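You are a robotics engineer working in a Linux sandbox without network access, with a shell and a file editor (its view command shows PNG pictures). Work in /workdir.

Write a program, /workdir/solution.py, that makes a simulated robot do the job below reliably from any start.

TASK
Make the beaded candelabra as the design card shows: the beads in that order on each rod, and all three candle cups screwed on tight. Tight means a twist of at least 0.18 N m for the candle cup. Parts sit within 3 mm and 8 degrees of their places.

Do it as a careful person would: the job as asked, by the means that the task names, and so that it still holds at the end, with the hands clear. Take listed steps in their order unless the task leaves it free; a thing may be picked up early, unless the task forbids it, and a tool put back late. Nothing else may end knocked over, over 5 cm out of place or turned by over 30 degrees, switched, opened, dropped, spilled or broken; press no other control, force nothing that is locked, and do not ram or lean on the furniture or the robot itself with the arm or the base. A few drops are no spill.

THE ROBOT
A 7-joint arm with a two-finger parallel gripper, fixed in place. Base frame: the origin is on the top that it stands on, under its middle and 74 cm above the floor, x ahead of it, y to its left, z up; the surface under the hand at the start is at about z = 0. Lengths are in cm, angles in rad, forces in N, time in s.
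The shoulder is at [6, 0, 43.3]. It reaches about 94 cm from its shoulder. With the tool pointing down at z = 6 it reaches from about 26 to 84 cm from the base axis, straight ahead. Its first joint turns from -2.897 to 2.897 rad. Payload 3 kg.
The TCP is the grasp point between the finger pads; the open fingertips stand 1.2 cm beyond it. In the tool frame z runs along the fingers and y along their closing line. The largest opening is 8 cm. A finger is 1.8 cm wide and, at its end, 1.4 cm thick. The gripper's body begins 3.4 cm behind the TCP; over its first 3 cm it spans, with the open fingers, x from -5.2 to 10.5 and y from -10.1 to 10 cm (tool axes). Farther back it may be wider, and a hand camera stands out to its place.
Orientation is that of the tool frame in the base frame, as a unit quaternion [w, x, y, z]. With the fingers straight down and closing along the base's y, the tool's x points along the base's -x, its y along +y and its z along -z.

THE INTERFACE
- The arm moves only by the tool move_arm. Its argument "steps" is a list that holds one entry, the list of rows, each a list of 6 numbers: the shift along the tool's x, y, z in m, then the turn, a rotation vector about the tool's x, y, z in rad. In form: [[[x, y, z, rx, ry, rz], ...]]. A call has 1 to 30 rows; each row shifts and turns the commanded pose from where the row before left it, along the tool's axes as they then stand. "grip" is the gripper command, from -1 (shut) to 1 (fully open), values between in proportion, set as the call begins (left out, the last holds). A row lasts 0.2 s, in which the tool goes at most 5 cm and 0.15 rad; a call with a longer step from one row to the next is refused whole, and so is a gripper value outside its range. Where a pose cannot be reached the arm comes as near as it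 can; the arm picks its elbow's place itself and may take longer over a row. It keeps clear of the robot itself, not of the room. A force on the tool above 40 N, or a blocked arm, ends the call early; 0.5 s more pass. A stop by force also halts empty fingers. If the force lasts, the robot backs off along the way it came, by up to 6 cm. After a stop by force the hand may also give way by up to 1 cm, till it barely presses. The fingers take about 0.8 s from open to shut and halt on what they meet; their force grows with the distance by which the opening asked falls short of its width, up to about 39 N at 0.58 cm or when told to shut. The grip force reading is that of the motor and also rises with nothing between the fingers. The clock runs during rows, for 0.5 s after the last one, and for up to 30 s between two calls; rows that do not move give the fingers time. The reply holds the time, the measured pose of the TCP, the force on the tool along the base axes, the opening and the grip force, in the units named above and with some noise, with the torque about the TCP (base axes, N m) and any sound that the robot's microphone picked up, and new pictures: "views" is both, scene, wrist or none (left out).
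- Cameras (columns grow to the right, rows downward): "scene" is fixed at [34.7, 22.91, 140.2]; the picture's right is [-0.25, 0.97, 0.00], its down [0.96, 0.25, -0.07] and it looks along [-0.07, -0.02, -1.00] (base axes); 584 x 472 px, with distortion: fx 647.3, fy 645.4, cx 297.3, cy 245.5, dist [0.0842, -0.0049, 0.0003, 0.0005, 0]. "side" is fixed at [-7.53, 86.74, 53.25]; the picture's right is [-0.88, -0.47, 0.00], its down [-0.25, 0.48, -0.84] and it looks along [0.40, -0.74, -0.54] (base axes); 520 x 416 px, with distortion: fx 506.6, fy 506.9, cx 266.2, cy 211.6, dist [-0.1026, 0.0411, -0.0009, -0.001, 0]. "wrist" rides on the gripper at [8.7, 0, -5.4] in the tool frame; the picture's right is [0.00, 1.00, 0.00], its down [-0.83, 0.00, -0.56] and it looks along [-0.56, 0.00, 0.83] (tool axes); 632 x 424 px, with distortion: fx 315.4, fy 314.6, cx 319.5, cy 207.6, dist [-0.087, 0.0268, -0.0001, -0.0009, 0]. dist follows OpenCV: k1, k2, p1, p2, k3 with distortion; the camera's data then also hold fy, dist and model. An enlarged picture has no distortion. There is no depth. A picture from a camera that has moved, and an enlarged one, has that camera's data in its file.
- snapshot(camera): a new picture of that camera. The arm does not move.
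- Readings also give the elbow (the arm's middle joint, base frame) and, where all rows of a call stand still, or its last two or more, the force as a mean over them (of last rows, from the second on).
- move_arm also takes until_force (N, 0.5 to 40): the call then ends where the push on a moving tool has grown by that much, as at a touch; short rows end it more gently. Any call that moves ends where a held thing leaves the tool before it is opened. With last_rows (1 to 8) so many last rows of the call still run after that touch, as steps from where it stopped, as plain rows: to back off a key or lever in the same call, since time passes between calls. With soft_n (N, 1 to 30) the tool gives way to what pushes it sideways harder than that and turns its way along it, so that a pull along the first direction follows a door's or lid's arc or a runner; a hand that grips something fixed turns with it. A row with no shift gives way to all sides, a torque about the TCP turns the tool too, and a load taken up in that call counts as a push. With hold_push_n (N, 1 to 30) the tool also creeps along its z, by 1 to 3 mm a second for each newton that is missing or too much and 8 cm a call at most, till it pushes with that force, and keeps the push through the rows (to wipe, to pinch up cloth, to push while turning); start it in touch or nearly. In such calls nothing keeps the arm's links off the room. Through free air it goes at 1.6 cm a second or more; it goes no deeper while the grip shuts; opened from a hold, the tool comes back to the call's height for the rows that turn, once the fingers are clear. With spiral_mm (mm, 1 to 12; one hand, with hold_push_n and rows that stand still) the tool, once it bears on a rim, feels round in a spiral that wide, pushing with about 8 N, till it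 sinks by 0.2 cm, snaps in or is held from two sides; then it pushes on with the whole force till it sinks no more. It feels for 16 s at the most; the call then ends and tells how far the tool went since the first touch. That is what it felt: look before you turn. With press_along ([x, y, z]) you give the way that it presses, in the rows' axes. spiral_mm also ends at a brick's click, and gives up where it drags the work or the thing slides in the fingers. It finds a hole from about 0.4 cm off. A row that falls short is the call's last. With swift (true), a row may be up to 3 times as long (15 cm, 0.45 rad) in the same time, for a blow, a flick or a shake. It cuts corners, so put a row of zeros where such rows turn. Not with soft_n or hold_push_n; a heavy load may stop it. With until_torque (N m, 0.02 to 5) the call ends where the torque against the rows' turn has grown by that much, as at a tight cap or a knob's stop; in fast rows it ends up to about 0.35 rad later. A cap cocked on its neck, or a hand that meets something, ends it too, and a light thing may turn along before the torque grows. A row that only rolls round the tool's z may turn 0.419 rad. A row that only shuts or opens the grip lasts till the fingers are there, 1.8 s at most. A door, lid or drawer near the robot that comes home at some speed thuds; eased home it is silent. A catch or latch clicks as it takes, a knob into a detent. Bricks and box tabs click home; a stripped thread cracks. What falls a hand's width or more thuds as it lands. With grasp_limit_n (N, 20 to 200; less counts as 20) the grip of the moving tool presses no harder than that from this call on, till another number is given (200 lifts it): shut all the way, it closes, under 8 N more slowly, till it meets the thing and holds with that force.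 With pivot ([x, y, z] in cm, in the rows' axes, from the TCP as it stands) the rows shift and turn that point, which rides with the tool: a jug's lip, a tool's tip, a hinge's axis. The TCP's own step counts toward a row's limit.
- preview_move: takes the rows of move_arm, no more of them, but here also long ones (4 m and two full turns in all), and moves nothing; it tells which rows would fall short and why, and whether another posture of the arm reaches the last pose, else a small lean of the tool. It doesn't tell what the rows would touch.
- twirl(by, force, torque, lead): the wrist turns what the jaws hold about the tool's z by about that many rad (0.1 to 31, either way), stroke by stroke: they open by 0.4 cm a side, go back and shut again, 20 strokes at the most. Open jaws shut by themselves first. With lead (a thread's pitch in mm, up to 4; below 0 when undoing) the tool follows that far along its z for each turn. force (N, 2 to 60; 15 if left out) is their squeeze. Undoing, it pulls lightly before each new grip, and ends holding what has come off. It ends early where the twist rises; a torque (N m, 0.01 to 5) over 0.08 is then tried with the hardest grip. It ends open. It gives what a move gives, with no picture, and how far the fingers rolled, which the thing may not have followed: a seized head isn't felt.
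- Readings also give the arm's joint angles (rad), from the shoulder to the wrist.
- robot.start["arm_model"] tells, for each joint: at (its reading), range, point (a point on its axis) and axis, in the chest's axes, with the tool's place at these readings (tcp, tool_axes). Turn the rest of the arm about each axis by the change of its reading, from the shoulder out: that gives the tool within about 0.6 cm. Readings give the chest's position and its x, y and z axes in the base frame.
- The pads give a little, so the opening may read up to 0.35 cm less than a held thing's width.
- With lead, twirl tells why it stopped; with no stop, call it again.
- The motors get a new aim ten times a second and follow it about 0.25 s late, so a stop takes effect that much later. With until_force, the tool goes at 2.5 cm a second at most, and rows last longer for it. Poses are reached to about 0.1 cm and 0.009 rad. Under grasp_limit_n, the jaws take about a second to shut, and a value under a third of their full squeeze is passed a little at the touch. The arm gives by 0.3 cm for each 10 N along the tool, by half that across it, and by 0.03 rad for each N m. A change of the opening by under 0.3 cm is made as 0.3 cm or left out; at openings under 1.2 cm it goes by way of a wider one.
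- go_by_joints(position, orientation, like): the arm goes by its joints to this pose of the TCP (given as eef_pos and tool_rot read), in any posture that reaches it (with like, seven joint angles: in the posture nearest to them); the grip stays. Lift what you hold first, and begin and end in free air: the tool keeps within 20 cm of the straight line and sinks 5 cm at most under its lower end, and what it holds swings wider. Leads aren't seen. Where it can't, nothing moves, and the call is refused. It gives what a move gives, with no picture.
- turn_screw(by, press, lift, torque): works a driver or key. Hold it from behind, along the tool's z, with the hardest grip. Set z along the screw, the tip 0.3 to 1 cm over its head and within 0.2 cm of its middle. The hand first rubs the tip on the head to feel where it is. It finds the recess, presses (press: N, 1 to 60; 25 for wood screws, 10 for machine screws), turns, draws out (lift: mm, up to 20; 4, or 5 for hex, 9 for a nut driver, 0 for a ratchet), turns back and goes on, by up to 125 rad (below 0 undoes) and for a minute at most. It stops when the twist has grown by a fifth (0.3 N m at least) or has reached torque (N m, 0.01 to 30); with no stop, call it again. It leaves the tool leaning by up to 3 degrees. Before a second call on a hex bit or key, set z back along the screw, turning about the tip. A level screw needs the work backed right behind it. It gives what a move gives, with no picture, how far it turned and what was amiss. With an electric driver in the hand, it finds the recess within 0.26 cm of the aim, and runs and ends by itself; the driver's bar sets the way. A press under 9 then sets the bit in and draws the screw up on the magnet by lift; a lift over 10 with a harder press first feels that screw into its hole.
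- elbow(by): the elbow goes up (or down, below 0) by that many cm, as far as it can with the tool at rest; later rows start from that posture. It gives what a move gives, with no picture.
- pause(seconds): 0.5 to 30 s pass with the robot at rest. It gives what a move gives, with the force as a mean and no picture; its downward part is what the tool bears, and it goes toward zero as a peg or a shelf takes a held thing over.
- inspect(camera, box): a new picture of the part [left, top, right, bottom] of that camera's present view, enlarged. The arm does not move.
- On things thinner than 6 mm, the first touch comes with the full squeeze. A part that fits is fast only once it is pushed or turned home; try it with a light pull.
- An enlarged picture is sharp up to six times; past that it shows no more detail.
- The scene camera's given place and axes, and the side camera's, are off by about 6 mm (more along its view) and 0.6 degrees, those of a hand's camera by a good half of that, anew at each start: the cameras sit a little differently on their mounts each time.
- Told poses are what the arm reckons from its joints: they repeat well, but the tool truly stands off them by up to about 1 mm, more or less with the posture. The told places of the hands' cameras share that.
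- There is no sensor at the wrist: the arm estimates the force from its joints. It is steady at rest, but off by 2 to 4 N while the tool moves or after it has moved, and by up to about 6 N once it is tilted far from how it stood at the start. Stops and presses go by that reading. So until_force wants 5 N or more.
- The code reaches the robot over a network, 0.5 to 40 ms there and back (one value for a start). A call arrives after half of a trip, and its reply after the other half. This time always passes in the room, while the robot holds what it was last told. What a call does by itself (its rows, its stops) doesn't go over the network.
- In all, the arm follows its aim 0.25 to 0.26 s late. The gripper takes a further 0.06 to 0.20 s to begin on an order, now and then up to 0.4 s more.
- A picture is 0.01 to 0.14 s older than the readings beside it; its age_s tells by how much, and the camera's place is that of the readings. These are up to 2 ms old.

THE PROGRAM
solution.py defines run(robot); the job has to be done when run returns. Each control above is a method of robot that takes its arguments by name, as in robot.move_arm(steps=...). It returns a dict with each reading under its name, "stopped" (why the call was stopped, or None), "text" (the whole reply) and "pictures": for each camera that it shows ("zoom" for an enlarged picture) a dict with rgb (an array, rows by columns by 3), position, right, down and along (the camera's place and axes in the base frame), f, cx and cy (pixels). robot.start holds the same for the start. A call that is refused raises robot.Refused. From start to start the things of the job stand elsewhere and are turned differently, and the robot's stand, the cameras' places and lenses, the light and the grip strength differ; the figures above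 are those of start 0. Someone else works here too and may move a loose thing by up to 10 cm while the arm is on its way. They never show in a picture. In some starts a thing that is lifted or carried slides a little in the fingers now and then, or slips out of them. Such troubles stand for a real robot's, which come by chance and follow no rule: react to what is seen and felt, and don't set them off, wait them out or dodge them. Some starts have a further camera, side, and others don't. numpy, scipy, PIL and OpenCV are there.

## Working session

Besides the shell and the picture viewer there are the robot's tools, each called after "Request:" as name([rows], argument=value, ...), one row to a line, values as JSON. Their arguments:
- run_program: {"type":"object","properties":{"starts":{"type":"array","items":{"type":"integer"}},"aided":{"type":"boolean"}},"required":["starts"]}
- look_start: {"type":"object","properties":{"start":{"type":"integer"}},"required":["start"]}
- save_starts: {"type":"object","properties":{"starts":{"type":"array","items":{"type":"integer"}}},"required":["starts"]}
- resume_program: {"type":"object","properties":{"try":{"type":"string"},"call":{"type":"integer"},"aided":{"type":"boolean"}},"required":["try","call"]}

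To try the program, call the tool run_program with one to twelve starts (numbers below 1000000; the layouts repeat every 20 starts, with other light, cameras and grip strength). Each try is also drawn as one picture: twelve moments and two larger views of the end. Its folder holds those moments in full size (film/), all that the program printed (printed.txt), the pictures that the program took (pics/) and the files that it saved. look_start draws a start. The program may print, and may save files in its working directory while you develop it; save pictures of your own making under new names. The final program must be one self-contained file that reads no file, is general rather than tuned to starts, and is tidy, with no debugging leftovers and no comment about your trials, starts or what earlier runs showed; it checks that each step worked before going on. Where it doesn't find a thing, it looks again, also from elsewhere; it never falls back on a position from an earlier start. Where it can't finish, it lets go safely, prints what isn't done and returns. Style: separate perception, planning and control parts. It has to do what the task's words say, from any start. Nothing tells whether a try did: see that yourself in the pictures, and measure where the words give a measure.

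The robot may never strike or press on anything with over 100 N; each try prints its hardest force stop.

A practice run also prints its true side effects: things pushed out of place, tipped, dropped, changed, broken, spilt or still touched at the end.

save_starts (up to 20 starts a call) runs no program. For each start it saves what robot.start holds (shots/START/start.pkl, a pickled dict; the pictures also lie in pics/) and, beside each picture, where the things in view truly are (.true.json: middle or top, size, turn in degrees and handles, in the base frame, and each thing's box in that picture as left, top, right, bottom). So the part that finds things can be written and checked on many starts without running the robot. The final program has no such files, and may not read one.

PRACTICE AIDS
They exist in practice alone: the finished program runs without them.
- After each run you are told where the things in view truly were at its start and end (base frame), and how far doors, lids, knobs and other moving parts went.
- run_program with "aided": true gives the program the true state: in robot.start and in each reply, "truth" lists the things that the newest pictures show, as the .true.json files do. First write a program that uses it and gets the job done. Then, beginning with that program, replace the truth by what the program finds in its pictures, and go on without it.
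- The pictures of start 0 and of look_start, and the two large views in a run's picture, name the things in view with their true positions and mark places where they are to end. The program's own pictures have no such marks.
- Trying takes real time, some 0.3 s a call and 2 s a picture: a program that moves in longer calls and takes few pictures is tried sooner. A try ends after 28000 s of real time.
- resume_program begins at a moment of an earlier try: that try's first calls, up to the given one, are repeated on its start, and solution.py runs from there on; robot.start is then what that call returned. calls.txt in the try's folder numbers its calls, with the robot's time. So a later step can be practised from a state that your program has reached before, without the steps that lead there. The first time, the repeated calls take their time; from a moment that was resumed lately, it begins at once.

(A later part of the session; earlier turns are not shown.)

```bash
cd /workdir && cat solution.py | sed -n 1,520p
```

```text
"""Builds the beaded candelabra: threads the beads on the three rods and screws the cups on.

Lengths are in cm and angles in rad, in the base frame unless a name says otherwise.
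The file has four parts: the facts of the job, perception, planning and control.
"""
from collections import namedtuple
from copy import copy
from dataclasses import dataclass, field, replace
from functools import lru_cache, partial

import cv2
import numpy as np
from scipy.optimize import least_squares
from scipy.spatial.transform import Rotation

UP = np.array([0.0, 0.0, 1.0])


def unit(v):
    v = np.asarray(v, float)
    return v / np.maximum(np.linalg.norm(v, axis=-1, keepdims=True), 1e-9)


def turn(vector):
    return Rotation.from_rotvec(vector).as_matrix()


def turn_onto(a, b):
    """The smallest rotation that takes direction a to direction b."""
    return turn(unit(np.cross(a, b)) * angle_between(a, b))


def angle_between(a, b):
    return np.arccos(np.clip(np.sum(unit(a) * unit(b), -1), -1, 1))


def turn_between(axes, others):
    """The angle of the rotation from one frame to another."""
    return np.arccos(np.clip((np.sum(axes * others, (-1, -2)) - 1) / 2, -1, 1))


def across(axis):
    """Two unit vectors at right angles to the axis and to each other."""
    first = unit(np.cross(axis, [0.377, 0.924, 0.061]))
    return first, np.cross(axis, first)


def spread_directions(count):
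    """Unit vectors spread evenly over the sphere, the upper half first."""
    i = np.arange(count)
    z = 1 - 2 * i / (count - 1)
    r = np.sqrt(1 - z * z)
    return np.column_stack([r * np.cos(2.39996 * i), r * np.sin(2.39996 * i), z])


def ramp(value, low, high):
    return np.clip((value - low) / (high - low), 0, 1)


@dataclass
class Pose:
    """A place of the tool; the columns of `axes` are its x, y and z."""
    position: np.ndarray
    axes: np.ndarray

    def to_base(self, local):
        return self.position + np.asarray(local) @ self.axes.T

    def to_tool(self, points):
        return (points - self.position) @ self.axes

    def moved(self, shift):
        return Pose(self.position + shift, self.axes)

    def raised_to(self, height):
        return self.moved(UP * max(height - self.position[2], 0))

    def drawn_back_to(self, height):
        return self.moved(self.axes[:, 2] * max(height - self.position[2], 0) / self.axes[2, 2])

    def spun(self, angle):
        """Turned about the upright, clockwise as seen from above."""
        return Pose(self.position, turn(-angle * UP) @ self.axes)


# ======================================================================================
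# The job: its parts and their sizes
# ======================================================================================

@dataclass(frozen=True)
class Shape:
    """A turned part. Heights run along its axis from its middle, where it is gripped."""
    radius: float       # where it is gripped
    below: float        # from the middle to the lower end
    above: float        # from the middle to the upper end
    outline: tuple      # (radius, height) points of its convex profile
    rings: tuple        # sharp circular edges: (radius, height, facing, weight)

    @property
    def widest(self):
        return max(r for r, _ in self.outline)

    @property
    def profile(self):
        """The outline with the rim of the lower end."""
        return np.array(self.outline + ((0.7, -self.below),))

    def depth(self, upness):
        """How far it reaches below its middle when its axis has this upward part."""
        upness = np.asarray(upness)[..., None]
        radii, heights = self.profile.T
        return np.max(radii * np.sqrt(np.maximum(1 - upness ** 2, 0)) - heights * upness, -1)


def bead_shape(radius, half, flat):
    h = np.linspace(-half, half, 25)
    r = np.sqrt(radius ** 2 - (radius ** 2 - flat ** 2) * (h / half) ** 2)
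    edges = ((0.27, half - 0.08, 0.7), (0.37, half, 0.4), (flat, half, 0.5))
    rings = tuple((a, s * b, s, w) for s in (1, -1) for a, b, w in edges)
    return Shape(radius, half, half, tuple(zip(r, h)), rings)


ROUND = bead_shape(1.478, 1.25, 0.82)
SHAPES = {
    "gold": bead_shape(1.138, 0.45, 0.92),
    "purple": bead_shape(1.583, 0.55, 1.09),
    "blue": bead_shape(1.187, 1.3, 0.79),
    "teal": ROUND,
    "green": ROUND,
    "cup": Shape(1.29, 2.3, 1.1, ((2.18, -1.2), (2.18, -1.1), (1.29, 1.1)),
                 ((2.18, -1.1, 1, 1.0), (1.29, 1.1, 1, 1.0), (1.09, 1.1, 1, 1.0))),
}

BASE_SIZE, BASE_TOP = (25.0, 8.4), 2.6
FELT_SIZE, MAT_SIZE, MAT_TOP = (20.4, 20.4), (21.0, 21.0), 0.8
ROD_PLACES, ROD_TIPS = (-8.5, 0.0, 8.5), (10.4, 15.1, 10.4)
ROD_RADIUS, DOME_RADIUS = 0.247, 0.23
THREAD_END, THREAD_PITCH, CUP_TRAVEL = 1.45, 0.1, 0.4

Grip = namedtuple("Grip", "height opening")     # on a cup: the TCP's height over its middle, the fingers' gap
BY_SOCKET, BY_RIM = Grip(0.75, 3.5), Grip(-0.7, 5.3)

OUTER_BEADS = ("gold", "teal", "blue", "gold")
MIDDLE_BEADS = ("gold", "green", "purple", "blue", "purple", "green", "gold")
DESIGN = (OUTER_BEADS, MIDDLE_BEADS, OUTER_BEADS)


@dataclass(eq=False)
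class Part:
    kind: str
    centre: np.ndarray
    score: float = 1.0
    axis: np.ndarray = field(default_factory=UP.copy)      # taken as upright till it is seen from close by


@dataclass(eq=False)
class Rod:
    name: str
    design: tuple
    tip: np.ndarray
    beads: int = 0              # how many of its beads are on it
    has_cup: bool = False
    turned: float = 0.0         # how far its cup has been screwed on
    seated: bool = False        # whether the cup has met the beads
    stiff_strokes: int = 0
    tight: bool = False

    def seat(self, count):
        """The point of the rod's axis on top of so many beads."""
        return np.append(self.tip[:2], BASE_TOP + sum(2 * SHAPES[kind].above for kind in self.design[:count]))

    @property
    def bare(self):
        return self.tip[2] - self.seat(self.beads)[2]

    @property
    def top_part(self):
        """The next bead where it belongs or, when all are on, the cup where it is by now."""
        kind = (self.design + ("cup",))[self.beads]
        proud = max(CUP_TRAVEL - self.turned * THREAD_PITCH / (2 * np.pi), 0) if kind == "cup" else 0
        return Part(kind, self.seat(self.beads) + (SHAPES[kind].below + proud) * UP)


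@dataclass
class Slab:
    """A flat rectangular thing on the table: the base or a mat."""
    centre: np.ndarray
    yaw: float
    size: tuple
    top: float
    score: float = 0.0

    @property
    def along(self):
        return np.array([np.cos(self.yaw), np.sin(self.yaw)])

    def outside(self, xy):
        """How far points lie outside the outline; negative inside."""
        d = xy - self.centre
        lengthwise, sideways = d @ self.along, d @ [-self.along[1], self.along[0]]
        return np.maximum(np.abs(lengthwise) - self.size[0] / 2, np.abs(sideways) - self.size[1] / 2)


STAND = Slab(np.array([-10.0, 4.2]), 0.0, (50.0, 35.4), 10.2)      # the plate that the arm stands on



# ======================================================================================
# Perception
# ======================================================================================

class View:
    """A picture with the pose and lens of its camera."""

    def __init__(self, picture, mount=np.zeros(6)):
        u, _, v = np.linalg.svd(np.column_stack([picture[k] for k in ("right", "down", "along")]))
        self.origin = np.asarray(picture["position"], float) + u @ v @ mount[:3]
        self.axes = u @ v @ turn(mount[3:])
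        self.focal = np.array([picture["f"], picture.get("fy", picture["f"])], float)
        self.centre = np.array([picture["cx"], picture["cy"]], float)
        self.dist = np.asarray(picture.get("dist", np.zeros(5)), float)
        self.rgb = np.ascontiguousarray(picture["rgb"])

    def depth(self, points):
        return (points - self.origin) @ self.axes[:, 2]

    def project(self, points):
        local = (points - self.origin) @ self.axes
        flat = local[..., :2] / np.maximum(local[..., 2:], 0.5)
        if self.dist.any():
            r2 = np.sum(flat * flat, -1, keepdims=True)
            x, y = flat[..., :1], flat[..., 1:]
            k1, k2, p1, p2 = self.dist[:4]
            flat = flat * (1 + k1 * r2 + k2 * r2 * r2) + np.concatenate(
                [2 * p1 * x * y + p2 * (r2 + 2 * x * x), p1 * (r2 + 2 * y * y) + 2 * p2 * x * y], -1)
        return flat * self.focal + self.centre

    def local_rays(self, pixels):
        flat = (np.asarray(pixels, float).reshape(-1, 1, 2) - self.centre) / self.focal
        flat = cv2.undistortPointsIter(flat, np.eye(3), self.dist, None, None, (3, 20, 1e-7))[:, 0]
        return np.column_stack([flat, np.ones(len(flat))])

    def rays(self, pixels):
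        return unit(self.local_rays(pixels) @ self.axes.T)


def sample(image, pixels, smooth=True):
    """The image's values at the pixels, zero outside."""
    flat = np.asarray(pixels, np.float32).reshape(-1, 2)
    rows = np.zeros((-(-len(flat) // 1024) * 1024, 2), np.float32)
    rows[:len(flat)] = flat
    values = cv2.remap(image, rows.reshape(-1, 1024, 2), None,
                       cv2.INTER_LINEAR if smooth else cv2.INTER_NEAREST)
    return values.reshape(len(rows), -1)[:len(flat)].reshape(pixels.shape[:-1] + image.shape[2:])


def chroma(rgb):
    """Logarithms of red over green and of green over blue, which shading leaves alone."""
    log = np.log(cv2.GaussianBlur(rgb.astype(np.float32), (0, 0), 0.7) + 4)
    return log[..., 0] - log[..., 1], log[..., 1] - log[..., 2]


class Palette:
    """Tells the colours apart, with the camera's colour cast taken from the table top."""

    def __init__(self, images):
        rg, gb = np.concatenate([np.reshape(chroma(im[::3, ::3]), (2, -1)) for im in images], 1)
        wood = (rg > 0.18) & (rg < 0.5) & (gb > 0.3) & (gb < 0.8)
        self.cast = np.median(rg[wood]) - 0.32, np.median(gb[wood]) - 0.47

    def classes(self, rgb):
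        """For each colour, how surely each pixel has it, from 0 to 1."""
        rg, gb = chroma(rgb)
        rg, gb = rg - 0.7 * self.cast[0], gb - 0.7 * self.cast[1]
        yellow = gb - 1.4 * rg
        gold = ramp(yellow, 0.14, 0.28) * ramp(rg, -0.16, -0.08)
        return {
            "gold": gold,
            "cup": gold,
            "green": ramp(-rg, 0.08, 0.2) * ramp(gb + 0.35 * rg, 0.0, 0.15),
            "teal": ramp(-rg, 0.12, 0.25) * ramp(-gb - 0.35 * rg, -0.1, 0.05) * ramp(gb, -0.28, -0.15),
            "blue": ramp(-gb, 0.2, 0.35) * ramp(-rg - 0.12 * gb, -0.05, 0.05),
            "purple": ramp(-gb, 0.08, 0.2) * ramp(rg + 0.2 * gb, 0.0, 0.1),
            "wood": ramp(rg, 0.2, 0.25) * ramp(gb, 0.27, 0.33) * ramp(-yellow, -0.28, -0.14),
            "grey": ramp(-np.hypot(rg - 0.1, gb - 0.11), -0.24, -0.15),
        }


CELL = 0.25
GRID_ORIGIN = np.array([-30.0, -75.0])
GRID = np.stack(np.meshgrid(np.arange(520), np.arange(620), indexing="ij"), -1) * CELL + GRID_ORIGIN


def cells(xy):
    """Points as (column, row) of the maps of the table."""
    return ((np.asarray(xy)[..., :2] - GRID_ORIGIN) / CELL)[..., ::-1]


def disc(radius):
    reach = int(radius / CELL + 1e-6)
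    i, j = np.mgrid[-reach:reach + 1, -reach:reach + 1]
    return (np.hypot(i, j) * CELL <= radius + 1e-6).astype(np.uint8)


def clear_of_fingers(shape):
    """The part of a whole hand picture that the open fingers leave free."""
    mask = np.ones(shape[:2], np.uint8)
    left = np.array([[0, 424], [0, 365], [105, 315], [125, 275], [220, 275], [220, 390], [140, 424]])
    cv2.fillPoly(mask, [left, np.column_stack([640 - left[:, 0], left[:, 1]])], 0)
    return mask


def calibrate(pictures, palette):
    """The error of the hand camera's told pose, and the points in space that were matched.

    Matched rays have to meet, and those that end on wood have to meet on the table top.
    """
    views, features = [View(p) for p in pictures], []
    sift, matcher = cv2.SIFT_create(1500, contrastThreshold=0.015), cv2.BFMatcher()
    for view in views:
        points, codes = sift.detectAndCompute(cv2.cvtColor(view.rgb, cv2.COLOR_RGB2GRAY),
                                              clear_of_fingers(view.rgb.shape))
        pixels = np.array([p.pt for p in points]).reshape(-1, 2)
        wood = sample(cv2.blur(palette.classes(view.rgb)["wood"], (5, 5)), pixels) > 0.8 if points else []
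        features.append((view.local_rays(pixels) if points else [], codes, wood))
    pairs = [(i, j, features[i][0][m.queryIdx], features[j][0][m.trainIdx], features[i][2][m.queryIdx])
             for i in range(len(views)) for j in range(i)
             if min(len(features[i][0]), len(features[j][0])) > 10
             and np.linalg.norm(views[i].origin - views[j].origin) < 35
             for m, other in matcher.knnMatch(features[i][1], features[j][1], k=2)
             if m.distance < 0.7 * other.distance]
    origins, axes = np.array([v.origin for v in views]), np.array([v.axes for v in views])

    def meet(mount, first, second, ray_a, ray_b):
        places, frames = origins + axes @ mount[:3], axes @ turn(mount[3:])
        u = unit(np.einsum("nij,nj->ni", frames[first], ray_a))
        v = unit(np.einsum("nij,nj->ni", frames[second], ray_b))
        baseline, normal = places[second] - places[first], np.cross(u, v)
        sine = np.linalg.norm(normal, axis=1) + 1e-9
        reach = np.sum(np.cross(baseline, v) * normal, 1) / sine ** 2
        return np.sum(baseline * normal, 1) / sine, places[first] + reach[:, None] * u, sine

    *matches, wood = map(np.array, zip(*pairs))
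    miss, points, _ = meet(np.zeros(6), *matches)
    keep = (np.abs(miss) < 2.5) & (points[:, 2] > -3) & (points[:, 2] < 32)
    matches, wood = [m[keep] for m in matches], wood[keep]

    def errors(mount):
        miss, points, sine = meet(mount, *matches)
        return np.concatenate([miss, 0.7 * (points[:, 2] * sine)[wood], 0.1 * mount[:3], 5 * mount[3:]])

    mount = np.zeros(6)
    for tolerance in (0.3, 0.06):
        mount = least_squares(errors, mount, loss="cauchy", f_scale=tolerance, x_scale=[1] * 3 + [0.02] * 3).x
    miss, points, sine = meet(mount, *matches)
    return mount, points[(np.abs(miss) < 0.12) & (sine > 0.15)]


class Survey:
    """Whole hand pictures from several places, laid over each other on level planes."""

    def __init__(self, views, palette):
        self.views = views
        self.classes = [{k: (255 * c).astype(np.uint8) for k, c in palette.classes(v.rgb).items()} for v in views]
        self.mask = clear_of_fingers(views[0].rgb.shape)

    def plane(self, view, height, stride=1):
        """Where the cells of a level plane fall in a picture, and whether they show in it."""
        coarse = GRID[::4, ::4] + (4 - stride) / 2 * CELL
        points = np.dstack([coarse, np.full(coarse.shape[:2], height)])
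        ahead = view.depth(points) > 0.5 * np.linalg.norm(points - view.origin, axis=-1)
        pixels = np.where(ahead[..., None], view.project(points), -1e5).astype(np.float32)
        pixels = cv2.resize(pixels, None, fx=4 / stride, fy=4 / stride)
        return pixels, cv2.remap(self.mask, pixels, None, cv2.INTER_NEAREST)

    def mosaic(self, names, height):
        """For each colour its mean over the pictures, on the level plane of that height."""
        sums, count = {name: np.zeros(GRID.shape[:2], np.float32) for name in names}, 0.7
        for view, classes in zip(self.views, self.classes):
            pixels, shown = self.plane(view, height)
            weight = shown * (view.origin[2] ** 2 / (np.sum((GRID - view.origin[:2]) ** 2, -1)
                                                     + view.origin[2] ** 2)).astype(np.float32) ** 2
            count = count + 4 * weight
            for name in names:
                sums[name] += cv2.remap(classes[name], pixels, None, cv2.INTER_LINEAR) * weight * (4 / 255)
        return {name: total / count for name, total in sums.items()}


def find_slabs(survey, size, top, count, taken=()):
    """Grey rectangles of a known size, by their inside against a band around them."""
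    grey = survey.mosaic(["grey"], top)["grey"]
    small = cv2.resize(grey, None, fx=0.25, fy=0.25, interpolation=cv2.INTER_AREA)
    around = np.dstack(np.mgrid[-18:19, -18:19]).astype(float)
    yaws = np.arange(0, np.pi / 2 if size[0] == size[1] else np.pi, 0.06)
    scores = []
    for yaw in yaws:
        outside = Slab(np.zeros(2), yaw, size, top).outside(around)
        inner, band = outside < -0.3, (outside > 0.5) & (outside < 2.7)
        scores.append(cv2.filter2D(small, -1, (inner / inner.sum() - band / band.sum()).astype(np.float32)))
    best, turned, places, slabs = np.max(scores, 0), np.argmax(scores, 0), GRID[::4, ::4] + 1.5 * CELL, []
    for _ in range(count):
        for other in list(taken) + slabs:
            best[other.outside(places) < size[1] / 3] = -1
        at = np.unravel_index(np.argmax(best), best.shape)
        slabs.append(fit_slab(grey, Slab(places[at], yaws[turned[at]], size, top, best[at])))
    return slabs


def fit_slab(grey, slab):
    """Moves a rectangle till its sides lie on the steps in the map."""
    t = np.linspace(-1, 1, 30)[:, None]
    half = np.array(slab.size) / 2
    sides = [(np.array(n), np.array(n[::-1])) for n in ((1, 0), (-1, 0), (0, 1), (0, -1))]
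    edge = np.concatenate([n * half + t * s * (half - 1.8) for n, s in sides])
    normals = np.repeat([n for n, _ in sides], len(t), 0)
    pose, rng = np.append(slab.centre, slab.yaw), np.random.default_rng(0)
    for size in np.geomspace(0.7, 0.03, 14):
        trials = pose + rng.normal(0, size, (120, 3)) * [1, 1, 0.1]
        cos, sin = np.cos(trials[:, 2:]), np.sin(trials[:, 2:])
        inside, beyond = (sample(grey, cells(np.stack(
            [trials[:, :1] + cos * p[:, 0] - sin * p[:, 1], trials[:, 1:2] + sin * p[:, 0] + cos * p[:, 1]], -1)))
            for p in (edge + side * max(size, 0.3) * normals for side in (-1, 1)))
        pose = trials[np.argsort(-np.mean(inside - beyond, 1))[:8]].mean(0)
    return Slab(pose[:2], pose[2], slab.size, slab.top, slab.score)


def find_parts(survey, base, mats, card):
    """Round spots of a part's colour and size, best first. Weak ones may be something else."""
    low = survey.mosaic(["gold", "purple"], 1.1)
    high = survey.mosaic(["blue", "teal", "green", "cup"], 1.8)
    raised = survey.mosaic(list(SHAPES), BASE_TOP + 1)
    on_base = base.outside(GRID) < -0.3
    barred = card.covers(GRID, -0.2) if card else np.zeros(GRID.shape[:2], bool)
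    for place in ROD_PLACES:
        barred |= np.linalg.norm(GRID - base.centre - place * base.along, axis=-1) < 1.8
    parts = []
    for kind, colour in {**low, **high}.items():
        shape = SHAPES[kind]
        radius = shape.widest
        ring = disc(radius + 1.3).astype(np.float32)
        spot = np.pad(disc(radius - 0.2), (len(ring) - len(disc(radius - 0.2))) // 2).astype(np.float32)
        ring -= np.pad(disc(radius + 0.55), (len(ring) - len(disc(radius + 0.55))) // 2)
        kernel = spot / spot.sum() - 1.6 * ring / ring.sum()
        score = np.where(on_base, cv2.filter2D(raised[kind], -1, kernel), cv2.filter2D(colour, -1, kernel))
        score[barred] = 0
        for at in zip(*np.nonzero((score > 0.13) & (score == cv2.dilate(score, disc(radius * 1.3))))):
            floor = max([s.top for s in [base, *mats] if s.outside(GRID[at]) < 0], default=0.0)
            parts.append(Part(kind, np.append(GRID[at], floor + shape.below), float(score[at])))
    parts.sort(key=lambda p: -p.score)
    return [p for i, p in enumerate(parts) if not any(
        p.kind in ("gold", "cup") and q.kind in ("gold", "cup") and np.linalg.norm((p.centre - q.centre)[:2]) < 2
        for q in parts[:i])]


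@dataclass
class Card:
    """The leaning design card: a point of its foot, its level axes, its slope and its extent."""
    foot: np.ndarray
    back: np.ndarray
    slope: float
    sides: tuple
    top: float

    def beside(self, xy):
        """How far points lie beyond the card's left or right edge; negative between them."""
        sideways = (xy - self.foot) @ [-self.back[1], self.back[0]]
        return np.maximum(self.sides[0] - sideways, sideways - self.sides[1])

    def covers(self, xy, ahead=0.0):
        """Whether points lie under or behind the card, or up to so far ahead of it."""
        return (self.beside(xy) < 0) & ((xy - self.foot) @ self.back > -ahead)

    def distance(self, points):
        face = (points[..., 2] - (points[..., :2] - self.foot) @ self.back * self.slope) / np.hypot(1, self.slope)
        return np.maximum(np.maximum(face, points[..., 2] - self.top), self.beside(points[..., :2]))


def find_card(points):
    """The sloping plane that holds most of the matched points above the parts."""
    points, rng, best = points[points[:, 2] > 3.5], np.random.default_rng(0), np.zeros(0, bool)
    for _ in range(300 if len(points) > 40 else 0):
        a, b, c = points[rng.choice(len(points), 3, replace=False)]
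        normal = unit(np.cross(b - a, c - a))
        near = np.abs((points - a) @ normal) < 0.3
        if 0.2 < abs(normal[2]) < 0.85 and near.sum() > best.sum():
            best = near
    if best.sum() < 40:
        return None
    points = points[best]
    middle = points.mean(0)
    normal = np.linalg.svd(points - middle, full_matrices=False)[2][2]
    back = unit(-normal[:2] * np.sign(normal[2]))
    slope = np.linalg.norm(normal[:2]) / abs(normal[2])
    sideways = (points - middle)[:, :2] @ [-back[1], back[0]]
    return Card(middle[:2] - back * middle[2] / slope, back, slope,
                tuple(np.percentile(sideways, [1, 99]) + [-4, 4]), max(np.percentile(points[:, 2], 99) + 3, 26))


def map_clutter(survey, slabs, parts, card):
    """Heights of all that is neither table, slab nor part, carved out by the rays that reach those."""
    known = (STAND.outside(GRID) < 7) | np.any([slab.outside(GRID) < 0.3 for slab in slabs], 0)
    if card:
        known |= card.covers(GRID, 3.5) & ~card.covers(GRID, -card.top / card.slope)
    grounds = []
    for view, classes in zip(survey.views, survey.classes):
        ground = (np.maximum(classes["wood"], classes["gold"]) > 127).astype(np.uint8)
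        for slab in slabs:
            sideways = np.array([-slab.along[1], slab.along[0]])
            corners = np.array([[*(slab.centre + a * slab.along * slab.size[0] + b * sideways * slab.size[1]), z]
                                for a in np.linspace(-0.5, 0.5, 5) for b in np.linspace(-0.5, 0.5, 5)
                                for z in (0, slab.top)])
            corners = corners[view.depth(corners) > 0.5 * np.linalg.norm(corners - view.origin, axis=1)]
            if len(corners):
                cv2.fillConvexPoly(ground, cv2.convexHull(np.rint(view.project(corners)).astype(np.int32)), 1)
        for part in parts:
            if view.depth(part.centre) > 10:
                cv2.circle(ground, tuple(int(v) for v in view.project(part.centre)),
                           int(1.25 * SHAPES[part.kind].radius * view.focal[0] / view.depth(part.centre)), 1, -1)
        grounds.append(cv2.morphologyEx(ground, cv2.MORPH_OPEN, np.ones((5, 5), np.uint8)))
```

```bash
cd /workdir && cat solution.py | sed -n 520,960p
```

```text
    def solid(height):
        free = shown = 0
        for view, ground in zip(survey.views, grounds):
            pixels, inside = survey.plane(view, height, 2)
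            free, shown = free + inside * cv2.remap(ground, pixels, None, cv2.INTER_NEAREST), shown + inside
        return (free < np.where(shown > 8, 2, 1)), shown

    footprint = cv2.morphologyEx(solid(0.3)[0].astype(np.uint8), cv2.MORPH_OPEN, np.ones((3, 3), np.uint8))
    near = cv2.dilate(footprint, disc(1.0)) > 0
    heights, standing = np.where(footprint, 1.0, 0.0).astype(np.float32), footprint > 0
    for level in np.arange(1.0, 27.0):
        filled, shown = solid(level)
        standing = filled & near & (cv2.dilate(standing.astype(np.uint8), np.ones((3, 3), np.uint8)) > 0) \
            & (standing | (shown > 2) & (level < 13))
        heights[standing] = level + 1
    heights = cv2.resize(heights, None, fx=2, fy=2, interpolation=cv2.INTER_NEAREST)
    return np.where(known, 0, heights).astype(np.float32)


class Evidence:
    """The edges in one enlarged picture and, for a part, where its colour is."""

    def __init__(self, view, near, colour=None):
        self.view = view
        self.scale = view.focal[0] / view.depth(near)
        log = cv2.GaussianBlur(np.log(view.rgb.astype(np.float32) + 6), (0, 0), 1.3)
        dx, dy = (cv2.Sobel(log, -1, *order) / 8 for order in ((1, 0), (0, 1)))
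        a, b = np.sum(dx * dx - dy * dy, -1), np.sum(2 * dx * dy, -1)
        energy = np.hypot(a, b) + 1e-12
        strength, way = np.sqrt(energy), np.arctan2(b, a) / 2
        grid = np.dstack(np.meshgrid(np.arange(a.shape[1]), np.arange(a.shape[0])))
        step = np.dstack([np.cos(way), np.sin(way)])
        crest = (strength >= sample(strength, grid + step)) & (strength > sample(strength, grid - step))
        weight = crest * energy / (energy + (3 * np.median(strength) + 0.003) ** 2)
        self.edges = np.dstack([weight * a / energy, weight * b / energy]).astype(np.float32)
        self.colour = np.zeros(a.shape, np.float32) if colour is None else colour.astype(np.float32)
        self.levels = {}

    def level(self, blur):
        """Edge directions and colour, smoothed over `blur` cm."""
        if blur not in self.levels:
            sigma = max(blur * self.scale, 1.0)
            edges = cv2.GaussianBlur(self.edges, (0, 0), sigma) * sigma * 2.4
            edges /= np.maximum(np.linalg.norm(edges, axis=-1, keepdims=True), 1)
            self.levels[blur] = edges, cv2.GaussianBlur(self.colour, (0, 0), sigma)
        return self.levels[blur]

    def lines(self, points, tangents):
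        """Short lines in space as pixels with normals."""
        pixels = self.view.project(points)
        along = unit(self.view.project(points + 0.01 * tangents) - pixels)
        return pixels.astype(np.float32), np.stack([along[..., 1], -along[..., 0]], -1).astype(np.float32)

    def part_contours(self, shape, centres, axes, count=64):
        """Pixels, normals and weights of a part's outline and rings, and the outline's length."""
        eye = self.view.origin - centres
        reach = np.linalg.norm(eye, axis=-1, keepdims=True)
        sight, axis = (eye / reach)[:, None], axes[:, None]
        phase = (np.arange(count) + 0.5) * 2 * np.pi / count
        cos, sin = np.cos(phase)[:, None], np.sin(phase)[:, None]
        first = unit(np.cross(self.view.axes[:, 1], sight))
        outward = cos * first + sin * np.cross(sight, first)
        normal = unit(outward + sight * shape.radius / reach[:, None])
        lean = np.sum(normal * axis, -1, keepdims=True)
        profile = np.array(shape.outline)
        table = np.linspace(-1, 1, 201)
        touch = profile[np.argmax(np.sqrt(1 - table ** 2)[:, None] * profile[:, 0]
                                  + table[:, None] * profile[:, 1], 1)]
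        touch = touch[np.rint(lean[..., 0] * 100 + 100).astype(int)]
        points = [centres[:, None] + touch[..., :1] * unit(normal - lean * axis) + touch[..., 1:] * axis]
        tangents = [np.cross(sight, outward)]
        weights = [np.full(lean.shape[:2], 1.0 / count)]
        first, second = across(axis)
        radial = cos[::2] * first + sin[::2] * second
        for radius, height, facing, weight in shape.rings:
            middle = centres[:, None] + height * axis
            seen = facing * np.sum(unit(self.view.origin - middle) * axis, -1)
            points.append(middle + radius * radial)
            tangents.append(np.cross(axis, radial))
            weights.append(np.repeat(ramp(seen, 0.1, 0.3) * weight * 2 / count, radial.shape[1], 1))
        pixels, normals = self.lines(np.concatenate(points, 1), np.concatenate(tangents, 1))
        normals[:, :count] *= np.sign(np.sum(
            normals[:, :count] * (pixels[:, :count] - pixels[:, :count].mean(1, keepdims=True)), -1))[..., None]
        return pixels, normals, np.concatenate(weights, 1), count

    def rod_contours(self, tips, bare):
        """The same for the end of a rod: its dome, its sides and both edges of its thread."""
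        sight = unit(self.view.origin - tips[0])
        side = unit(np.cross(UP, sight))
        toward, arc = np.cross(side, UP), np.linspace(0.15, np.pi - 0.15, 16)[:, None]
        drops = np.linspace(DOME_RADIUS, min(bare, 2.4), 14)[:, None]
        pieces = [(s * ROD_RADIUS * side - drops * UP, UP + 0 * drops, 0.3) for s in (1, -1)]
        for bulge, radius, drop, weight in ((np.cross(sight, side), DOME_RADIUS, DOME_RADIUS, 0.4),
                                            (toward, DOME_RADIUS, DOME_RADIUS, 0.2),
                                            (toward, ROD_RADIUS, THREAD_END, 0.25 * (bare > 1.6))):
            pieces.append((radius * (np.cos(arc) * side + np.sin(arc) * bulge) - drop * UP,
                           np.cos(arc) * bulge - np.sin(arc) * side, weight))
        points, tangents = (np.concatenate([piece[i] for piece in pieces]) for i in (0, 1))
        weights = np.concatenate([np.full(len(p), weight / len(p)) for p, _, weight in pieces])
        return *self.lines(tips[:, None] + points, tangents), weights / weights.sum(), 0

    def match(self, pixels, normals, weights, outline, blur):
        """How well contours lie on edges, and how well the outline encloses the colour."""
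        edges, colour = self.level(blur)
        nx, ny = normals[..., 0], normals[..., 1]
        found = sample(edges, pixels)
        score = np.sum(weights * (found[..., 0] * (nx * nx - ny * ny) + found[..., 1] * 2 * nx * ny - 0.15), -1)
        if outline:
            rim, step = pixels[..., :outline, :], normals[..., :outline, :] * np.float32((0.05 + blur) * self.scale)
            score += 0.6 * np.mean(sample(colour, rim - step) - sample(colour, rim + step), -1)
        return score

    def search(self, contours, guess, span, blur):
        """For each set of contours its best match over sideways shifts, and the shifted place."""
        steps = np.arange(-span, span + 0.01, 1.25 * blur)
        shifts = np.dstack(np.meshgrid(steps, steps)).reshape(-1, 2)
        scores = np.array([self.match(contours[0] + np.float32(s * self.scale), *contours[1:], blur) for s in shifts])
        return scores.max(0), guess + shifts[scores.argmax(0)] @ self.view.axes[:, :2].T


def climb(score, start, spread, stages):
    """Improves a guess by ever closer random trials. Returns it with its score."""
    rng = np.random.default_rng(0)
    for blur, rounds in stages:
        for size in np.geomspace(1.0, 0.3, rounds) * blur:
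            trials = start + rng.normal(0, size, (90, len(spread))) @ spread
            trials[0] = start
            scores = score(trials, blur)
            start = trials[np.argsort(-scores)[:6]].mean(0)
    return start, scores.max()


def refine_part(shape, evidence, pose, stages):
    """Improves a part's middle and axis, given as six numbers, on one picture."""
    def score(trials, blur):
        return evidence.match(*evidence.part_contours(shape, trials[:, :3], unit(trials[:, 3:])), blur)

    sight, spread = unit(evidence.view.origin - pose[:3]), np.eye(6)
    spread[:3, :3] = 0.6 * np.eye(3) + 1.3 * np.outer(sight, sight)
    return climb(score, np.append(pose[:3], unit(pose[3:])), spread, stages)


def triangulate(sightings, height=None, depth_error=0.015):
    """The point that suits pairs of camera place and seen point, and a known height."""
    normal, target = np.zeros((3, 3)), np.zeros(3)
    if height is not None:
        normal, target = np.outer(UP, UP) / 0.06 ** 2, UP * height / 0.06 ** 2
    for origin, point in sightings:
        along = np.outer(unit(point - origin), unit(point - origin))
        weight = ((np.eye(3) - along) / 0.002 ** 2 + along / depth_error ** 2) / np.sum((point - origin) ** 2)
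        normal, target = normal + weight, target + weight @ point
    return np.linalg.solve(normal, target)


def axis_gap(kind, a, b):
    """The angle between two axes; a bead is the same either way up."""
    angle = angle_between(a, b)
    return angle if kind == "cup" else np.minimum(angle, np.pi - angle)


@dataclass
class Fit:
    """A part as the pictures show it."""
    sightings: list
    axis: np.ndarray
    score: float

    @property
    def centre(self):
        return triangulate(self.sightings)

    def centre_near(self, expected):
        """The middle, with its distance from the camera taken from an expected place if the picture agrees."""
        origin, point = self.sightings[-1]
        sight = unit(point - origin)
        further = (expected - point) @ sight
        agrees = abs(further) < 0.4 and np.linalg.norm(expected - point - further * sight) < 0.2
        return point + 0.75 * further * sight * agrees


def fit_part(kind, evidence, guess, axes, span, likely=None):
    """Finds a part near a guess, with its axis near one of those given; in doubt, near the likely one."""
    def doubt(axis):
        return 0.0 if likely is None else 0.35 * np.minimum(axis_gap(kind, axis, likely), 0.6)

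    shape, found = SHAPES[kind], []
    scores, places = zip(*(e.search(e.part_contours(shape, np.tile(guess, (len(axes), 1)), axes, 32), guess, span, 0.08)
                           for e in evidence))
    scores = np.mean(scores, 0) - doubt(axes)
    while len(found) < 4 and scores.max() > -1:
        best = np.argmax(scores)
        poses, matches = zip(*(refine_part(shape, e, np.append(p[best], axes[best]), ((0.08, 4), (0.035, 4)))
                               for e, p in zip(evidence, places)))
        axis = unit(np.sum(poses, 0)[3:])
        found.append((np.mean(matches) - max(angle_between(p[3:], axis) for p in poses), axis, poses))
        scores[axis_gap(kind, axes, axes[best]) < 0.35] = -1
    score, _, poses = max(found, key=lambda f: f[0] - doubt(f[1]))
    poses = [refine_part(shape, e, p, ((0.035, 3), (0.015, 6)))[0] for e, p in zip(evidence, poses)]
    axis = unit(sum(unit(p[3:]) * e.scale for e, p in zip(evidence, poses)))
    return Fit([(e.view.origin, p[:3]) for e, p in zip(evidence, poses)], axis, score)


def fit_rod(evidence, rod, span):
    """A sighting of a rod's tip near where it is thought to be, with its score."""
    def score(tips, blur):
        return evidence.match(*evidence.rod_contours(tips, rod.bare), blur)

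    _, places = evidence.search(evidence.rod_contours(rod.tip[None], rod.bare), rod.tip, span, 0.035)
    tip, match = climb(score, places[0], evidence.view.axes[:, :2].T, ((0.035, 2), (0.015, 4)))
    return (evidence.view.origin, tip), match


# ======================================================================================
# Planning
# ======================================================================================

SHOULDER = np.array([6.0, 0.0, 43.3])
UPPER_ARM, FOREARM, ELBOW_OFFSET, WRIST_OFFSET, HAND_LENGTH = 31.6, 38.4, 8.25, 8.8, 20.7
JOINT_LOW = np.array([-2.862, -1.728, -2.862, 0.105, -2.862, -0.576, -3.648])
JOINT_HIGH = np.array([2.862, 1.728, 2.862, 3.037, 2.862, 3.124, 2.077])
COLUMN_RADIUS, LINK_RADIUS = 8.5, 6.5
DOWN = np.diag([-1.0, 1.0, -1.0])
TOOL_X, TOOL_Y, TOOL_Z = np.eye(3)
FINGER_REACH = 1.15
CAMERA_PLACE = np.array([8.7, 0.0, -5.4])


Links = namedtuple("Links", "positions axes elbows wrists wrist_axes")


def forward_kinematics(joints):
    """For rows of joint angles: the tool's positions and axes, the elbows, and the wrists with their axes."""
    steps = [turn(np.outer(joints[:, i], TOOL_Y if i % 2 else TOOL_Z)) for i in range(7)]
    upper = steps[0] @ steps[1] @ steps[2]
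    elbows = SHOULDER + upper @ [ELBOW_OFFSET, 0, UPPER_ARM]
    fore = upper @ steps[3]
    wrists = elbows + fore @ [-ELBOW_OFFSET, 0, FOREARM]
    hand = fore @ steps[4] @ steps[5]
    return Links(wrists + hand @ [-WRIST_OFFSET, 0, HAND_LENGTH], hand @ steps[6], elbows, wrists, hand[..., 1])


def shoulder_room(joints):
    """For rows of joint angles: how far the wrist and the last link stay outside the zone round the shoulder."""
    links, axis = forward_kinematics(joints), turn(np.outer(joints[:, 0], UP)) @ TOOL_Y
    points = np.array([links.wrists + side * links.wrist_axes for side in (-5, 5)]
                      + [links.positions - back * links.axes[..., 2] for back in (12, 17, 22, 27)]) - SHOULDER
    distances = np.linalg.norm(points - np.clip(np.sum(points * axis, -1, keepdims=True), -6, 6) * axis, axis=-1)
    return np.minimum(distances[:2].min(0) - 15.0, distances[2:].min(0) - 13.5)


def inverse_kinematics(pose, count=120):
    """Rows of joint angles that reach a pose, for evenly spread angles of the last joint."""
    q7 = np.linspace(JOINT_LOW[6], JOINT_HIGH[6], count)
    x6, z6 = np.outer(np.cos(q7), pose.axes[:, 0]) - np.outer(np.sin(q7), pose.axes[:, 1]), pose.axes[:, 2]
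    y6 = np.cross(z6, x6)
    wrist = pose.position - HAND_LENGTH * z6 + WRIST_OFFSET * x6 - SHOULDER
    upper, fore = np.hypot(UPPER_ARM, ELBOW_OFFSET), np.hypot(FOREARM, ELBOW_OFFSET)
    rows = []
    with np.errstate(invalid="ignore", divide="ignore"):
        q4 = (np.arccos((np.sum(wrist ** 2, 1) - upper ** 2 - fore ** 2) / (2 * upper * fore))
              + np.arctan2(ELBOW_OFFSET, UPPER_ARM) + np.arctan2(ELBOW_OFFSET, FOREARM))
        wrist_x = ELBOW_OFFSET * (np.cos(q4) - 1) - UPPER_ARM * np.sin(q4)
        wrist_z = ELBOW_OFFSET * np.sin(q4) + UPPER_ARM * np.cos(q4) + FOREARM
        a, b = wrist @ z6, -np.sum(wrist * x6, 1)
        for branch in (1, -1):
            q6 = (np.arctan2(b, a) + branch * np.arccos(wrist_z / np.hypot(a, b)) + 1.8) % (2 * np.pi) - 1.8
            z5 = np.outer(np.cos(q6), z6) - np.sin(q6)[:, None] * x6
            x5, x4 = np.cross(y6, z5), (wrist - wrist_z[:, None] * z5) / wrist_x[:, None]
            y4 = np.cross(z5, x4)
            q5 = np.arctan2(np.sum(x5 * y4, 1), np.sum(x5 * x4, 1))
            z3 = np.cos(q4)[:, None] * z5 - np.sin(q4)[:, None] * x4
            for lean in (1, -1):
                q1 = np.arctan2(lean * z3[:, 1], lean * z3[:, 0])
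                y2 = np.column_stack([-np.sin(q1), np.cos(q1), 0 * q1])
                q3 = np.arctan2(-np.sum(y4 * np.cross(y2, z3), 1), np.sum(y4 * y2, 1))
                rows.append(np.column_stack([q1, lean * np.arccos(z3[:, 2]), q3, q4, q5, q6, q7]))
        rows = np.concatenate(rows)
        return rows[np.all((rows > JOINT_LOW) & (rows < JOINT_HIGH), 1)]


def box_points(low, high, step):
    """Points on the faces of a box in the tool frame, but for the face toward the wrist."""
    ranges = [np.linspace(a, b, int(np.ceil((b - a) / s)) + 1) for a, b, s in zip(low, high, (step, step, 1.5 * step))]
    points = np.stack(np.meshgrid(*ranges), -1).reshape(-1, 3)
    return points[np.any(np.isclose(points, low)[:, :2], 1) | np.any(np.isclose(points, high), 1)]


def hand_body():
    """Points on the gripper's body, its camera and the last link, in the tool frame."""
    boxes = (((-3.2, -10.2, -10.5), (3.2, 10.2, -3.4)), ((-5.2, -1.7, -9.5), (-3.2, 1.7, -4.2)),
             ((7.0, -1.7, -9.0), (11.6, 1.7, -4.4)), ((3.2, -1.0, -11.5), (8.5, 1.0, -5.5)),
             ((-4.0, 4.0, -16.0), (4.0, 8.8, -11.0)))
    link = [(4.7 * np.cos(a), 4.7 * np.sin(a), z) for a in np.arange(0, 6.2, 0.4) for z in np.arange(-25.5, -10, 3)]
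    return np.concatenate([box_points(low, high, 1.61) for low, high in boxes] + [link])


@lru_cache(None)
def finger_points(opening):
    one = np.concatenate([box_points((-0.9, 0, -1.0), (0.9, 1.4, FINGER_REACH), 0.72),
                          box_points((-1.05, 0, -3.4), (1.05, 2.4, -1.4), 1.2)]) + TOOL_Y * opening / 2
    return np.concatenate([one, one * [1, -1, 1]])


BODY_POINTS = hand_body()


def prism_distance(sideways, above):
    """The distance to an upright prism, from those to its wall and to its top."""
    return np.where((sideways > 0) & (above > 0), np.hypot(sideways, above), np.maximum(sideways, above))


class World:
    """All that stands on the table, and how far points in space are from it."""
    FAR = 4.0       # greater distances are not told apart

    def __init__(self, base, mats, card, clutter, parts, rods):
        self.base, self.mats, self.card, self.parts, self.rods = base, mats, card, parts, rods
        self.slack = 0.0        # how far the hand may enter the clutter's hull, which is wider than the clutter
        free = [(clutter <= z).astype(np.uint8) for z in range(32)]
        beside = [np.minimum(cv2.distanceTransform(f, cv2.DIST_L2, 5) * CELL, self.FAR) for f in free]
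        self.clutter = np.array(
            [np.min([np.hypot(beside[z - k], max(k - 1, 0)) for k in range(min(z, 4) + 1)], 0)
             - np.clip(clutter - z - 0.5, 0, cv2.distanceTransform(1 - free[z], cv2.DIST_L2, 5) * CELL)
             for z in range(32)], np.float32)

    def with_slack(self, slack):
        world = copy(self)
        world.slack = slack
        return world

    def floor(self, xy, margin=0.0):
        """The height of the table, a mat or the base under points."""
        return np.max([slab.top * (slab.outside(xy[..., :2]) < margin) for slab in (self.base, *self.mats)], 0)

    def resting_heights(self, part):
        """The least and the greatest height at which a part's middle lies if it rests on what is under it."""
        phase = np.linspace(0, 2 * np.pi, 32)[:, None, None]
        first, second = across(part.axis)
        radii, heights = SHAPES[part.kind].profile.T[..., None]
        skin = (radii * (np.cos(phase) * first + np.sin(phase) * second) + heights * part.axis).reshape(-1, 3)
        return [np.max(self.floor(part.centre + skin, margin) - skin[:, 2]) for margin in (-0.25, 0.25)]

    def pillars(self, without):
        """The rods with their loads, the loose parts and the arm's column as (place, radius, top)."""
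        yield SHOULDER[:2], COLUMN_RADIUS, 52.0
        cup = SHAPES["cup"]
        for rod in self.rods:
            if rod is not without:
                seat = rod.seat(rod.beads)[2]
                yield rod.tip[:2], 1.55 if rod.beads else 0.0, seat
                if rod.has_cup:
                    yield rod.tip[:2], cup.widest, seat + 1.3
                    yield rod.tip[:2], cup.radius, seat + cup.below + cup.above
                yield rod.tip[:2], 0.75, rod.tip[2]
        for part in self.parts:
            if part is not without:
                shape = SHAPES[part.kind]
                yield part.centre[:2], shape.widest, part.centre[2] + shape.above + 0.2

    def distance(self, points, without=None):
        """The distance of points from all but the table, the mats and one rod or part."""
        flat = points.reshape(-1, 3)
        x, y, z = np.array(flat.T, np.float32, order="C")
        index = (z, (x - GRID_ORIGIN[0]) / CELL + 0.5, (y - GRID_ORIGIN[1]) / CELL + 0.5)
        nearest = self.clutter.ravel()[np.ravel_multi_index([i.astype(int) for i in index], self.clutter.shape, "clip")]
        nearest += self.slack
        for slab in (self.base, STAND):
            near = np.flatnonzero(z < slab.top + self.FAR)
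            nearest[near] = np.minimum(nearest[near], prism_distance(slab.outside(flat[near, :2]), z[near] - slab.top))
        if self.card:
            nearest = np.minimum(nearest, self.card.distance(flat))
        low, high = (np.array([extreme(x), extreme(y), extreme(z)]) for extreme in (np.min, np.max))
        for place, radius, top in self.pillars(without):
            reach = radius + self.FAR
            if low[2] < top + self.FAR and np.all((place > low[:2] - reach) & (place < high[:2] + reach)):
                square = (x - float(place[0])) ** 2 + (y - float(place[1])) ** 2
                near = np.flatnonzero((square < reach ** 2) & (z < top + self.FAR))
                nearest[near] = np.minimum(nearest[near], prism_distance(np.sqrt(square[near]) - radius, z[near] - top))
        return nearest.reshape(points.shape[:-1])

    def above_floor(self, points, margin):
        """The height of points over what lies under them, as far as it is small."""
        heights = points[..., 2].copy()
        low = heights < BASE_TOP + 2.5
        heights[low] -= self.floor(points[low], margin)
        return heights

    def body_room(self, positions, axes):
        """For poses of the hand: the room round its body."""
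        points = positions[:, None] + BODY_POINTS @ np.swapaxes(axes, 1, 2)
        return np.minimum(self.distance(points), self.above_floor(points, 0.5)).min(1)

    def finger_room(self, positions, axes, opening, target=None):
        """For poses of the hand: the room round its fingers, under them, and under them if a mat lay nearer."""
        points = positions[:, None] + finger_points(round(opening, 1)) @ np.swapaxes(axes, 1, 2)
        return self.distance(points, target).min(1), *(self.above_floor(points, m).min(1) for m in (0.0, 0.3))

    def link_room(self, joints):
        """For rows of joint angles: the room round the forearm and the wrist."""
        positions, axes, elbows, wrists, sides = forward_kinematics(joints)
        centres = np.stack([(elbows + wrists) / 2, (elbows + 3 * wrists) / 4 + 6 * sides, wrists + 7 * sides, wrists,
                            positions - HAND_LENGTH * axes[..., 2]], 1)
        points = (centres[:, :, None] + LINK_RADIUS * spread_directions(30)[8:]).reshape(len(joints), -1, 3)
        return np.minimum(self.distance(points), points[..., 2] - MAT_TOP).min(1)

    @property
    def transit_height(self):
        """The height of the TCP at which the hand and its load pass over the candelabra."""
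        return ROD_TIPS[1] + 4 + 2.5 * self.rods[1].has_cup


BEAD_PITCHES = np.radians([-36, -24, -12, -6, 0, 6, 12, 24, 36])    # how the tool may lean against a hole
CUP_PITCHES = np.radians([-18, -12, -6, 0, 6, 12, 18])
OPENING_MARGIN = 0.45
HALF_STROKE = 0.55                      # how far the hand turns either way while it screws a cup on
ROD_VIEWS = np.array([[0, -3.0, 7.5], [0, 1.5, 5.5]])       # where the camera sights a tip, in the tool frame


def pitches_for(kind):
    return CUP_PITCHES if kind == "cup" else BEAD_PITCHES


@dataclass
class Hold:
    """How a part sits between the fingers, in the tool frame. The axis points toward the wrist."""
    kind: str
    centre: np.ndarray
    axis: np.ndarray

    @property
    def threadable(self):
        return angle_between(self.axis, -TOOL_Z) < pitches_for(self.kind)[-1] + 0.12 and abs(self.axis[1]) < 0.35

    @property
    def mouth(self):
        """The lower end of its hole."""
        return self.centre - SHAPES[self.kind].below * self.axis

    @staticmethod
    def pitched(kind, pitch):
```

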